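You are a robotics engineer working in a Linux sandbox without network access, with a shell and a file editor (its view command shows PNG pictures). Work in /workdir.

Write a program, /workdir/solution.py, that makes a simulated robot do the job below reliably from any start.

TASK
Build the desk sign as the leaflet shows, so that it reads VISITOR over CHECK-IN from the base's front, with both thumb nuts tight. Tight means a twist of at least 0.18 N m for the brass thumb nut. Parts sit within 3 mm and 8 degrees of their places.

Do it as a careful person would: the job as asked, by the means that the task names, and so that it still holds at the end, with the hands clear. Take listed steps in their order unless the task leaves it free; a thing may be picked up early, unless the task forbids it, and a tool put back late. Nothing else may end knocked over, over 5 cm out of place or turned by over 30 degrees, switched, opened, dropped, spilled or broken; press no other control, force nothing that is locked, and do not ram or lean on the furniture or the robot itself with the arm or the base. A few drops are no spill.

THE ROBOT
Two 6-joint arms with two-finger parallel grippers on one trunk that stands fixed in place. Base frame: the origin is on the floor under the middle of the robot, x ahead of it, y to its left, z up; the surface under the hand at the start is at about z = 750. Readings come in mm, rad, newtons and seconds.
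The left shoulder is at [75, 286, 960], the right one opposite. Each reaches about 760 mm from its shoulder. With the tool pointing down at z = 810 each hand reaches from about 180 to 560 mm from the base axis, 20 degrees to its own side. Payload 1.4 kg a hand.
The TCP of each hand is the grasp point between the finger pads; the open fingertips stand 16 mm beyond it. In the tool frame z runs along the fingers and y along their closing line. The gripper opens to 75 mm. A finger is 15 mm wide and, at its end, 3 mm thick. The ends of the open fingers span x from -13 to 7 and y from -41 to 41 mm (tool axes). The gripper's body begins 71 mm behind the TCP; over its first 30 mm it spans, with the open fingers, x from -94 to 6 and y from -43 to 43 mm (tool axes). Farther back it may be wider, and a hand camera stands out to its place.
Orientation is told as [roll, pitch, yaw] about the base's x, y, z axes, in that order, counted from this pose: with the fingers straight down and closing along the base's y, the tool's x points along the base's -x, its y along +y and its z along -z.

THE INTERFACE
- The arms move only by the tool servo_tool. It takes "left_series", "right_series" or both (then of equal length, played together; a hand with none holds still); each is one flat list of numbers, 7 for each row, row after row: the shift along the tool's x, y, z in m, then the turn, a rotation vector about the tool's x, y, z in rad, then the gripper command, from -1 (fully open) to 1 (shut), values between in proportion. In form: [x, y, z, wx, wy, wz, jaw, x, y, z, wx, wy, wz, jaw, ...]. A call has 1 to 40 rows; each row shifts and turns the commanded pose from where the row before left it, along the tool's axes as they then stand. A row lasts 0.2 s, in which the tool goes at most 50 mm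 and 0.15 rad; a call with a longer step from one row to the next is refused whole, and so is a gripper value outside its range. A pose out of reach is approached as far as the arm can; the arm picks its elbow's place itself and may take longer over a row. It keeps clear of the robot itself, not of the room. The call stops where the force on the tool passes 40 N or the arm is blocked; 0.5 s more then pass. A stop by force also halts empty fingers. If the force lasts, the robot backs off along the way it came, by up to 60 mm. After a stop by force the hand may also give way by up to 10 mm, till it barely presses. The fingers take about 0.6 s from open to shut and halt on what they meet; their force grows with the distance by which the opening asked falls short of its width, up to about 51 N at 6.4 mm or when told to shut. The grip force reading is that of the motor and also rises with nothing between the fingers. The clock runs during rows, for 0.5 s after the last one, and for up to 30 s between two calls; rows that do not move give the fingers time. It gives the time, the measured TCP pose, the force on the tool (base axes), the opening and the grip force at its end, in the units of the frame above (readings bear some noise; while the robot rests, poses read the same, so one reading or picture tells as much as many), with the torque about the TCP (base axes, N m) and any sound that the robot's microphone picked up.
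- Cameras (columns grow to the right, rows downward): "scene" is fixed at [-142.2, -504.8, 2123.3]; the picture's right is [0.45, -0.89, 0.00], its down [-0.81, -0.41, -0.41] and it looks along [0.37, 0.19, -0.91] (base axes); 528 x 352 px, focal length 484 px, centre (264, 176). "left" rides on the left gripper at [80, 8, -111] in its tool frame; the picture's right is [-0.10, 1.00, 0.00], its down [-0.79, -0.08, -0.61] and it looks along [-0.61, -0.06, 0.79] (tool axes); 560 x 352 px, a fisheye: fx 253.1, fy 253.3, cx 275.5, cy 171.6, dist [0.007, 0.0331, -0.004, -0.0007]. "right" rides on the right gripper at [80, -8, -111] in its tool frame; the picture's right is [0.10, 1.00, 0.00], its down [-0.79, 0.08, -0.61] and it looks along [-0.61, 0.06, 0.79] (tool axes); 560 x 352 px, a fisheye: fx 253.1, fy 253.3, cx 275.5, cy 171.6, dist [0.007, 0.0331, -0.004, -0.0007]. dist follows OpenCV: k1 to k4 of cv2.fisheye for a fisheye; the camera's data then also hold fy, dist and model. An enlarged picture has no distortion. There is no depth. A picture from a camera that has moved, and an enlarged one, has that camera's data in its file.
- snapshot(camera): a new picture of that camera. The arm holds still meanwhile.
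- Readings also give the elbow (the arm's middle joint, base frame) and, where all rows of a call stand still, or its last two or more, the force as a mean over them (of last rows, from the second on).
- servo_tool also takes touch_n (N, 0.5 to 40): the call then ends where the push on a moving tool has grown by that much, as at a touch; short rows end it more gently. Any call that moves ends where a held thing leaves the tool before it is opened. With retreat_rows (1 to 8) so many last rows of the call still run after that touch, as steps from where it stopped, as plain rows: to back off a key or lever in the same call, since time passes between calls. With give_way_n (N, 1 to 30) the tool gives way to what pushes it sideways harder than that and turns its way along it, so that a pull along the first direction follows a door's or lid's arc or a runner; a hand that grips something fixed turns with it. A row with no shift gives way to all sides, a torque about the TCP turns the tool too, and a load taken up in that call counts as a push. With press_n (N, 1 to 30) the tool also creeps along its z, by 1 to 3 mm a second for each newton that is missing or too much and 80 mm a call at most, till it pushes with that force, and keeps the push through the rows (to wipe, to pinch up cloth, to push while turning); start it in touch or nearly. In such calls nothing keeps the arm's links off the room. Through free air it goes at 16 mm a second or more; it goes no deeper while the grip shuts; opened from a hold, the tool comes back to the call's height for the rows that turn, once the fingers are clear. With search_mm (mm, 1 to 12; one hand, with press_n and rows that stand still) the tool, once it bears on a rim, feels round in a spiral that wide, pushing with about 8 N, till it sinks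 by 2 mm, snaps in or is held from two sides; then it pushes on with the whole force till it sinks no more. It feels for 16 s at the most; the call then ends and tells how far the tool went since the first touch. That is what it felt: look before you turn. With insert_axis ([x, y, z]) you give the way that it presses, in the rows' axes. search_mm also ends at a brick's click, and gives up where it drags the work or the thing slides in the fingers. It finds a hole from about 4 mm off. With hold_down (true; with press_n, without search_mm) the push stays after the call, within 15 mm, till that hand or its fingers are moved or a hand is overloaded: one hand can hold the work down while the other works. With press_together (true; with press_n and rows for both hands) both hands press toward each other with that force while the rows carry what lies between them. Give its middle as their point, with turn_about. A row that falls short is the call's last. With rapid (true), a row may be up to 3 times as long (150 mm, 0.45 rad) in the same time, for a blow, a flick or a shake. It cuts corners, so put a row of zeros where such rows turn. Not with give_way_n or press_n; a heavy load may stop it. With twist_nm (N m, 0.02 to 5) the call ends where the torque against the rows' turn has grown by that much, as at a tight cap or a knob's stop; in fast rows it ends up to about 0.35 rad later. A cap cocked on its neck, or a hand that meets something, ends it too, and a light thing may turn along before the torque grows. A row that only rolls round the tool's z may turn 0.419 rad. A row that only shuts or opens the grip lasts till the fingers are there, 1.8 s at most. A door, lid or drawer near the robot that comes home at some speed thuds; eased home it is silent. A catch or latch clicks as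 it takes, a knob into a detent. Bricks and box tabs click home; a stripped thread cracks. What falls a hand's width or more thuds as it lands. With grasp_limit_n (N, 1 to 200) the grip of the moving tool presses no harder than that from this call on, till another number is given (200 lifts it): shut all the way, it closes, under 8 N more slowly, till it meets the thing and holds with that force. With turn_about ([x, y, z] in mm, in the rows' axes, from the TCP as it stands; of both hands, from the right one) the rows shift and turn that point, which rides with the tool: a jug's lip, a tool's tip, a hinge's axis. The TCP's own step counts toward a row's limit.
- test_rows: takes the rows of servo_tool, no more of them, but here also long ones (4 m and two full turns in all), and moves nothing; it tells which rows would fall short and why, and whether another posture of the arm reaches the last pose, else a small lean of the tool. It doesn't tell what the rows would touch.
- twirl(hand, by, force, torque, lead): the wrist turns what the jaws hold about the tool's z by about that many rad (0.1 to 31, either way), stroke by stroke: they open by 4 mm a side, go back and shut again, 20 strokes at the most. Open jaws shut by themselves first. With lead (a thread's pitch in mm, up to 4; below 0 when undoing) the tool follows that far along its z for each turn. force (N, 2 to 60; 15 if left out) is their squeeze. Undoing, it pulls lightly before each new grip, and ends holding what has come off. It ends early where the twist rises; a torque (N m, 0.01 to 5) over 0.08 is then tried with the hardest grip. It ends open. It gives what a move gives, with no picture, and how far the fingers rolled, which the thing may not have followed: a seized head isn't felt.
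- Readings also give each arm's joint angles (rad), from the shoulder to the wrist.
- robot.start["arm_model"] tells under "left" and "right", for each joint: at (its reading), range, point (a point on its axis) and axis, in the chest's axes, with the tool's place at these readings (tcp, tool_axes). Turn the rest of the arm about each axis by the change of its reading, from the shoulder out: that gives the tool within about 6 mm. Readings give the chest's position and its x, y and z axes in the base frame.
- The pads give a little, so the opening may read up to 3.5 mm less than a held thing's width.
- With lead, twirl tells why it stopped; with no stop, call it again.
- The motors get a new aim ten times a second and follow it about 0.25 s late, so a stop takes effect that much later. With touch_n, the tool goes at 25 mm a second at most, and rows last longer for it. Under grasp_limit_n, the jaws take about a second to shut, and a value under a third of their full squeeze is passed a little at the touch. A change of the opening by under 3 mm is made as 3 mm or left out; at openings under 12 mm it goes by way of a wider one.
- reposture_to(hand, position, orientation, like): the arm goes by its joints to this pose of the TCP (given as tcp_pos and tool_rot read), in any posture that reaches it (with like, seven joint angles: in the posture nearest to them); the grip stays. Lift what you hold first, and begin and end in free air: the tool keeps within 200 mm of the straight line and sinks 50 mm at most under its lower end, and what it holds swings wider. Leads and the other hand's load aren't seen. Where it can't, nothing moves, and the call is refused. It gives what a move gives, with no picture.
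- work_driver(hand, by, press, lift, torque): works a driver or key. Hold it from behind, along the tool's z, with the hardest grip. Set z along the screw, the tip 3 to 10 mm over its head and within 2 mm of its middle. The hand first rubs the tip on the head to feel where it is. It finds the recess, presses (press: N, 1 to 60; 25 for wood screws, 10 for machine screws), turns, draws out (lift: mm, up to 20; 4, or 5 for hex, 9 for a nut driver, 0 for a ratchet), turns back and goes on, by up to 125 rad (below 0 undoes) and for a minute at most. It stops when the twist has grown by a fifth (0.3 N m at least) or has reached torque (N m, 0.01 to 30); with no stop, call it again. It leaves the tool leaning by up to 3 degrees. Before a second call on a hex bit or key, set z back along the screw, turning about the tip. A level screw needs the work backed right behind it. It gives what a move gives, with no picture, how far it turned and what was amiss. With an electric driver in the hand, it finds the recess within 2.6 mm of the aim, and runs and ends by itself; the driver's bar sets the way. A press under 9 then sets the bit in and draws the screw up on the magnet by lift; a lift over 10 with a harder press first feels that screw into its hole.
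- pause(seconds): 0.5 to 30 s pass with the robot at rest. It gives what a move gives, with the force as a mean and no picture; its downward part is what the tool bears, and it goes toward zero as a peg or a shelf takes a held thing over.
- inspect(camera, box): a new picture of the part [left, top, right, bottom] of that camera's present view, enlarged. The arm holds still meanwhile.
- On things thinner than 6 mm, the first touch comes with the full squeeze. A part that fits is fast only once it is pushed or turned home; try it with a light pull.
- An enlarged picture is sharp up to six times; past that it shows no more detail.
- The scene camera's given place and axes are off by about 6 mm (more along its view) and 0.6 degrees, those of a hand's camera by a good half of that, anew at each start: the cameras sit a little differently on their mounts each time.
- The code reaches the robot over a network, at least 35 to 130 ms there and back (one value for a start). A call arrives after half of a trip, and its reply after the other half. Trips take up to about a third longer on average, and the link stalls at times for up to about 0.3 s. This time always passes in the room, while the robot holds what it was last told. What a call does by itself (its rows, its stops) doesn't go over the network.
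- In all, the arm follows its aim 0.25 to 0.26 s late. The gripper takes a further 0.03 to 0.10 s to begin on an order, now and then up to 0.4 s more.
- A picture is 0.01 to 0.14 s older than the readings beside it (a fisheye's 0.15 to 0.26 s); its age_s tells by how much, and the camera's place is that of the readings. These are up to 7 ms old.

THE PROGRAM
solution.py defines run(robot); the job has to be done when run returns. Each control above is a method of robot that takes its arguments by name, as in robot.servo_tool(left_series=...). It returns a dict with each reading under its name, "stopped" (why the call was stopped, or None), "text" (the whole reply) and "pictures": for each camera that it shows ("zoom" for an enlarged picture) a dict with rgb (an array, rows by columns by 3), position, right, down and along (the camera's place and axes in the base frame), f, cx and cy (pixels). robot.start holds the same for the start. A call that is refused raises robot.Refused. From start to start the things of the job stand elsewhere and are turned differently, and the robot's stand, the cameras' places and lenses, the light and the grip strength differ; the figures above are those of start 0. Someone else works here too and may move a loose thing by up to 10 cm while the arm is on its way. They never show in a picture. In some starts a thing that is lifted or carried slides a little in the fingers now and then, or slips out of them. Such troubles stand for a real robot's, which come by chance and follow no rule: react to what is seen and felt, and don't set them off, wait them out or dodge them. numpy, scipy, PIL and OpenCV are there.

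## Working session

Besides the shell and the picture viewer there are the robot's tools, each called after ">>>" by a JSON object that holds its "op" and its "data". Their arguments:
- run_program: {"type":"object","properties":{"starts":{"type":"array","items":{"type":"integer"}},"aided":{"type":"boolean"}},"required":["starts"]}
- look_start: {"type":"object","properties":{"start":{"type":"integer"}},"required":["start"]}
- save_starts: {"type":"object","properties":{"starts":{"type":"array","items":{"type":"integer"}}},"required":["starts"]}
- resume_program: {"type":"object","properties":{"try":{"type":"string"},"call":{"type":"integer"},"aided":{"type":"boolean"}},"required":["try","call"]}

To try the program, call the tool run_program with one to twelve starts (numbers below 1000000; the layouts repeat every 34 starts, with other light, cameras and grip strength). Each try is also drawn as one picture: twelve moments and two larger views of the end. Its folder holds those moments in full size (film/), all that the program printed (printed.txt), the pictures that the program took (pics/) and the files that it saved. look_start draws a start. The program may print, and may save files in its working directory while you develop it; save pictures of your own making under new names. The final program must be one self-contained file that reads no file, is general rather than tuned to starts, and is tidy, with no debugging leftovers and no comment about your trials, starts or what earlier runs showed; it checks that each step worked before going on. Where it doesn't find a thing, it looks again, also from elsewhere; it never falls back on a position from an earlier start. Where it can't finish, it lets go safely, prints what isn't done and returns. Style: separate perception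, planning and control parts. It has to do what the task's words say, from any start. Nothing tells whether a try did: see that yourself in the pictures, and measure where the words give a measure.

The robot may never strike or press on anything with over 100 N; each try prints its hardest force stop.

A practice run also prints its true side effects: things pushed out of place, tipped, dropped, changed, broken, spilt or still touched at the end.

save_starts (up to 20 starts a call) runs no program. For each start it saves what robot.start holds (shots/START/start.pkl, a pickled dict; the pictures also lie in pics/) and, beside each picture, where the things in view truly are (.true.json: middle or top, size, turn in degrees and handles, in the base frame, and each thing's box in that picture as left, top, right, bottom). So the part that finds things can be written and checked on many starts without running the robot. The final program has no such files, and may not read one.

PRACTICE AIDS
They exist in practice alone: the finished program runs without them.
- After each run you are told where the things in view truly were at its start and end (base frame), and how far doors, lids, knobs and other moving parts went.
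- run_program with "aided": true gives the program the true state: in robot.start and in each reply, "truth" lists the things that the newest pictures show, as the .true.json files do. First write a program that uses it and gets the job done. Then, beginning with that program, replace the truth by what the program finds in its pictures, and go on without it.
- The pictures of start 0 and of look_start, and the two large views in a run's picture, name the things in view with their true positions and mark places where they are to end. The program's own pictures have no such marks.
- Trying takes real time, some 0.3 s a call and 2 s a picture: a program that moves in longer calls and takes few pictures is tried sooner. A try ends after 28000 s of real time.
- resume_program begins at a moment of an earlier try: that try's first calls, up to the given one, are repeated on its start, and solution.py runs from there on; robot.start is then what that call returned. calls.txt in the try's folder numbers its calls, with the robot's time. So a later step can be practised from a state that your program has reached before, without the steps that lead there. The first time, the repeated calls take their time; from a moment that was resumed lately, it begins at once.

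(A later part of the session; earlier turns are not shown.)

View /tmp/end051.png

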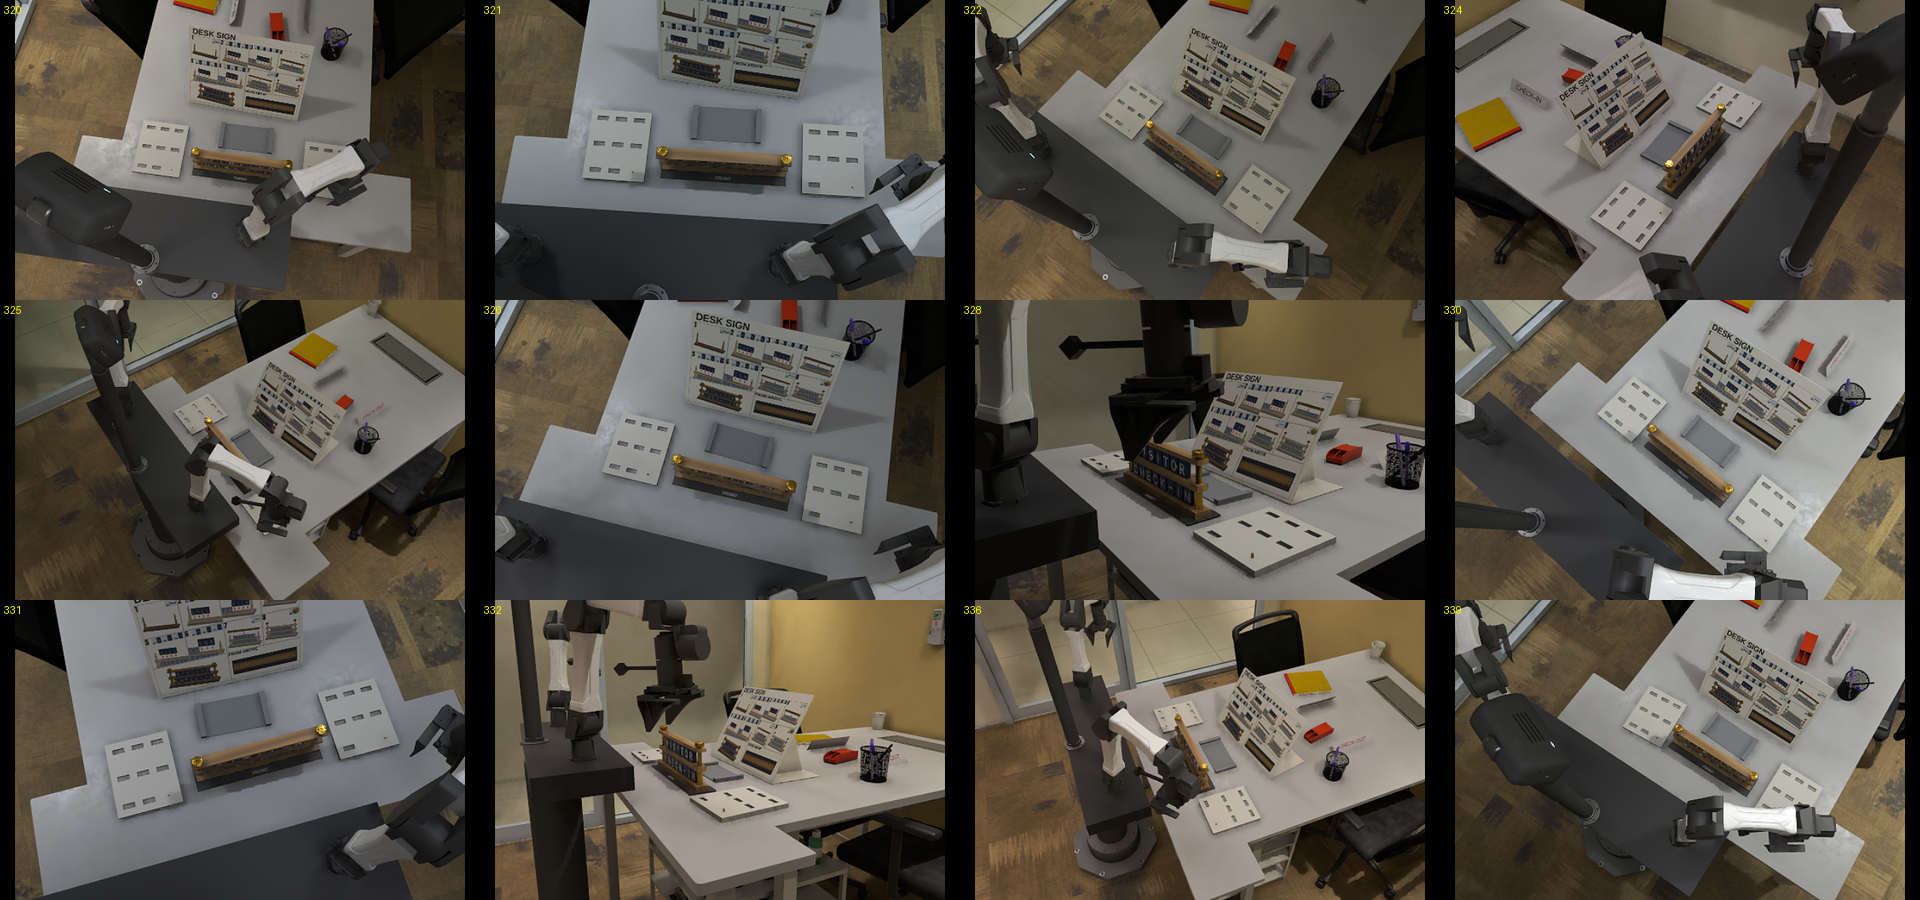

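View /tmp/nuts051.png

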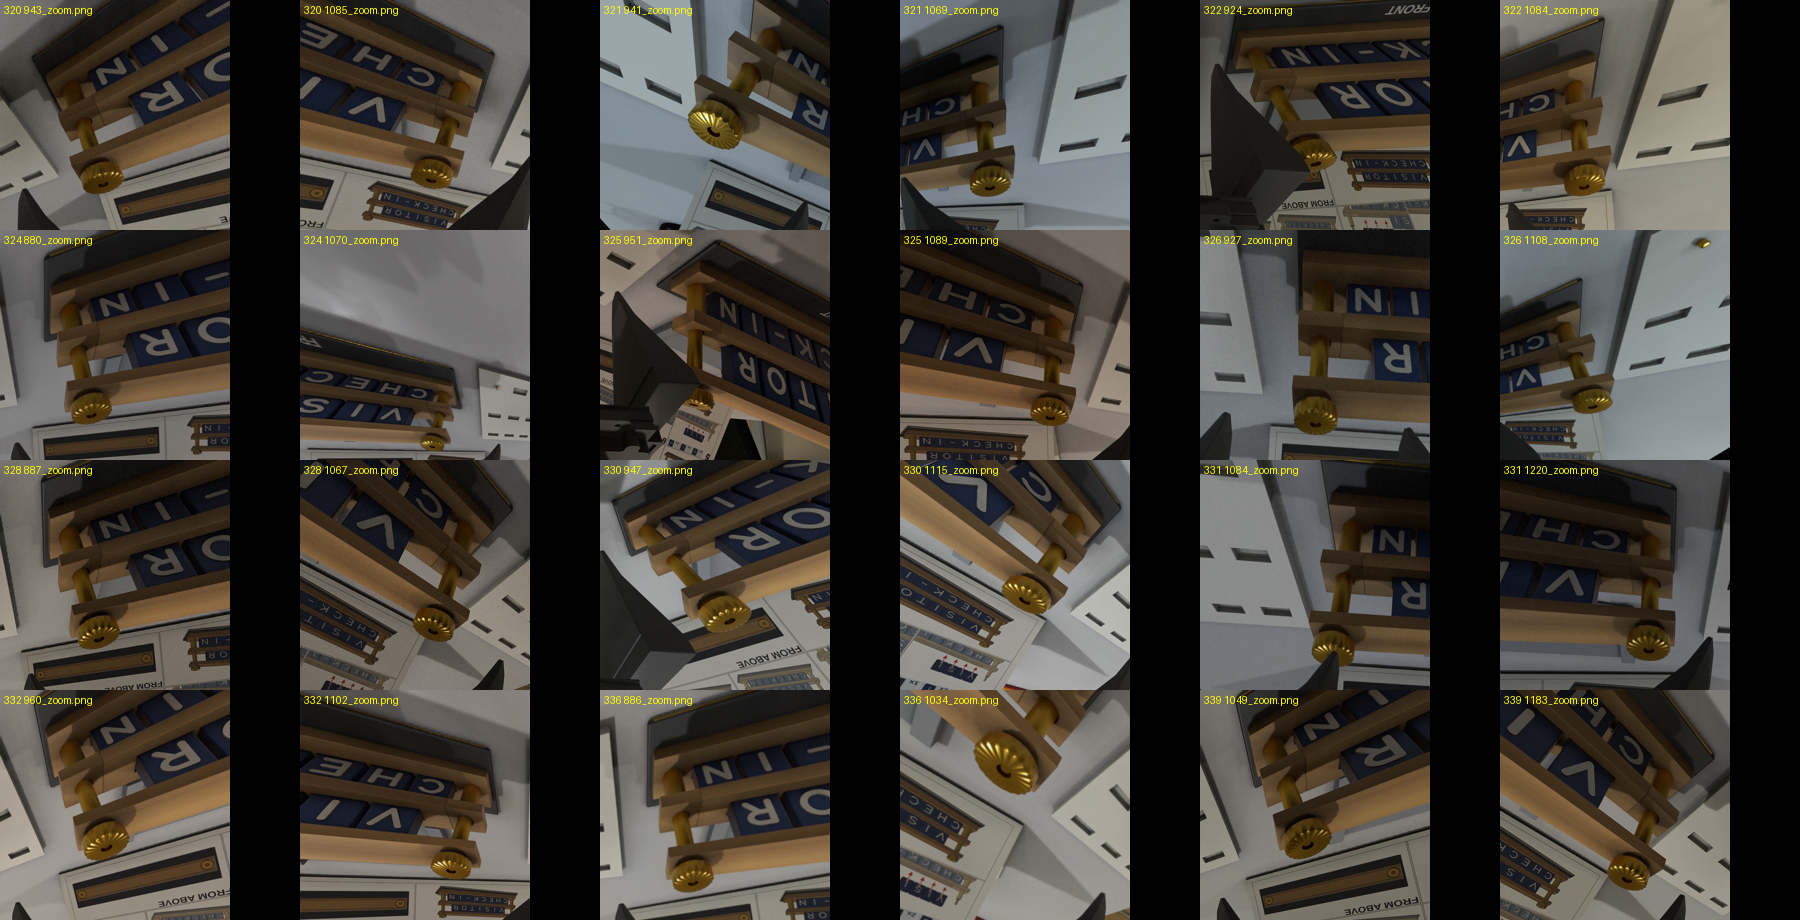

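View /workdir/runs/051_start328/film.png

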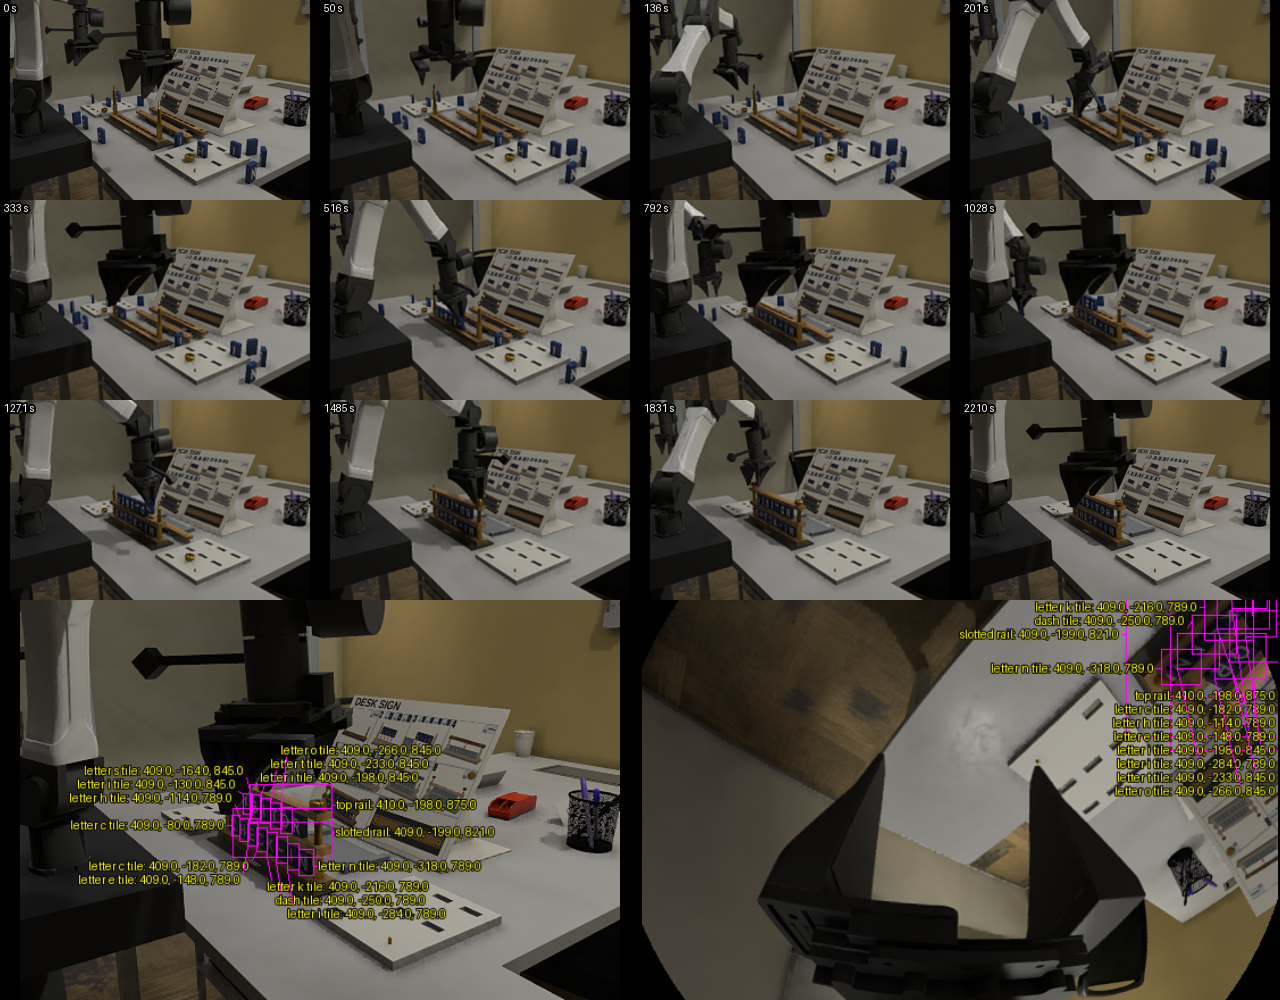

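```bash
cd /workdir && tail -n 6 runs/051_start328/calls.txt | cut -c1-400; ls runs/051_start328/film; cat runs/051_start328/pics/1067_zoom.json | head -c 900; echo; grep -n "def run" -A45 solution.py | tail -n 70
```

```text
1000 2197.5 s servo_tool
1001 2200.5 s servo_tool
1002 2200.6 s inspect
1003 2205.9 s servo_tool
1004 2207.8 s servo_tool
1005 2209.6 s servo_tool
00_0s.png
01_50s.png
02_136s.png
03_201s.png
04_333s.png
05_516s.png
06_792s.png
07_1028s.png
08_1271s.png
09_1485s.png
10_1831s.png
11_2210s.png
{"position": [254.1, -97.8, 1011.4], "right": [-0.7972, 0.6021, -0.0429], "down": [0.2411, 0.3829, 0.8918], "along": [0.5534, 0.7006, -0.4505], "f": 549.2, "cx": 633.0, "cy": 568.0, "age_s": 0.19}
2957-                return True
2958-        return False
2959-
2960-    def tighten(self):
2961-        """Turn on with the full grip; whether the nut has borne a twist that makes it tight. The
2962-        wrist's command leads the nut by a fixed angle, which bounds the twist."""
2963-        self.regrip(self.yaws[len(self.yaws) // 4], 200)
2964-        twists = [0.0] * 4
2965-        while np.mean(twists[-4:]) < self.FULL_TWIST and len(twists) < 50 and self.yaw > self.yaws[-2]:
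2966-            self.turn([self.yaw - self.TIGHTENING_LEAD])
2967-            twists.append(self.twist)
2968-            if len(twists) > 16 and np.mean(twists[-4:]) < self.SEATING_TWIST / 2:
2969-                break
2970-        return np.mean(twists[-4:]) > self.TIGHT_TWIST
2971-
2972:    def run(self):
2973-        self.find_tip(self.hand.look())
2974-        self.hand.line(self.tool(self.yaw), pace=8)
2975-        self.friction = self.feel_friction()
2976-        strokes = int(self.WHOLE_WAY / np.ptp(self.yaws))
2977-        for stroke in range(2 * strokes):
2978-            if (self.run_down() or stroke >= strokes) and self.tighten():
2979-                return
2980-        raise Trouble("the nut doesn't get tight")
2981-
2982-
2983-# ======================================================================================
2984-# Control: both hands at the desk
2985-# ======================================================================================
2986-
2987-class Worker:
2988-    """Looks around and moves things. One hand works at a time; the other is parked."""
2989-
2990-    DRAG_FORCE = 6.0
2991-
2992-    def __init__(self, robot):
2993-        self.hands = {side: Hand(robot, side) for side in ("right", "left")}
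2994-        self.arms = [hand.arm for hand in self.hands.values()]
2995-        self.active, self.scene, self.lookouts = self.hands["right"], None, {}
2996-        self.doubtful, self.stuck_with, self.surveys, self.tried = [], None, 0, Tried([], [])
2997-
2998-    def park(self, hand):
2999-        self._go(hand, read_posture(hand.arm, PARKED[hand.side]))
3000-
3001-    def _go(self, hand, posture):
3002-        gaps = {hand.gap, (1 - hand.jaw) / 2 * MAX_GAP} if hand.held is None else {hand.gap}
3003-        points, route = np.concatenate([gripper_points(gap) for gap in set(map(round, gaps))]), [posture]
3004-        if hand.held is not None:
3005-            points = np.r_[points, load_points(hand.held, hand.grip)]
3006-        if self.scene is not None:
3007-            route = plan_route(hand.arm, hand.joints, posture, points, Obstacles(self.scene.things(hand.held)))
3008-        if route is None:
3009-            raise Trouble(f"the {hand.side} arm finds no way")
3010-        hand.follow(route, 0.6 * FAST if isinstance(hand.held, Rail) else FAST)
3011-
3012-    def travel(self, hand, posture):
3013-        if hand is not self.active:
3014-            self.park(self.active)
3015-            self.active = hand
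3016-        self._go(hand, posture)
3017-
--
3476:def run(robot):
3477-    job = Job(robot)
3478-    trouble = job.work()
3479-    job.leave()
3480-    if trouble is None:
3481-        print("The sign reads VISITOR over CHECK-IN, and both thumb nuts are tight.")
3482-    else:
3483-        print(f"Not done ({trouble}):", "; ".join(step[0] for step in job.steps_due()))
```

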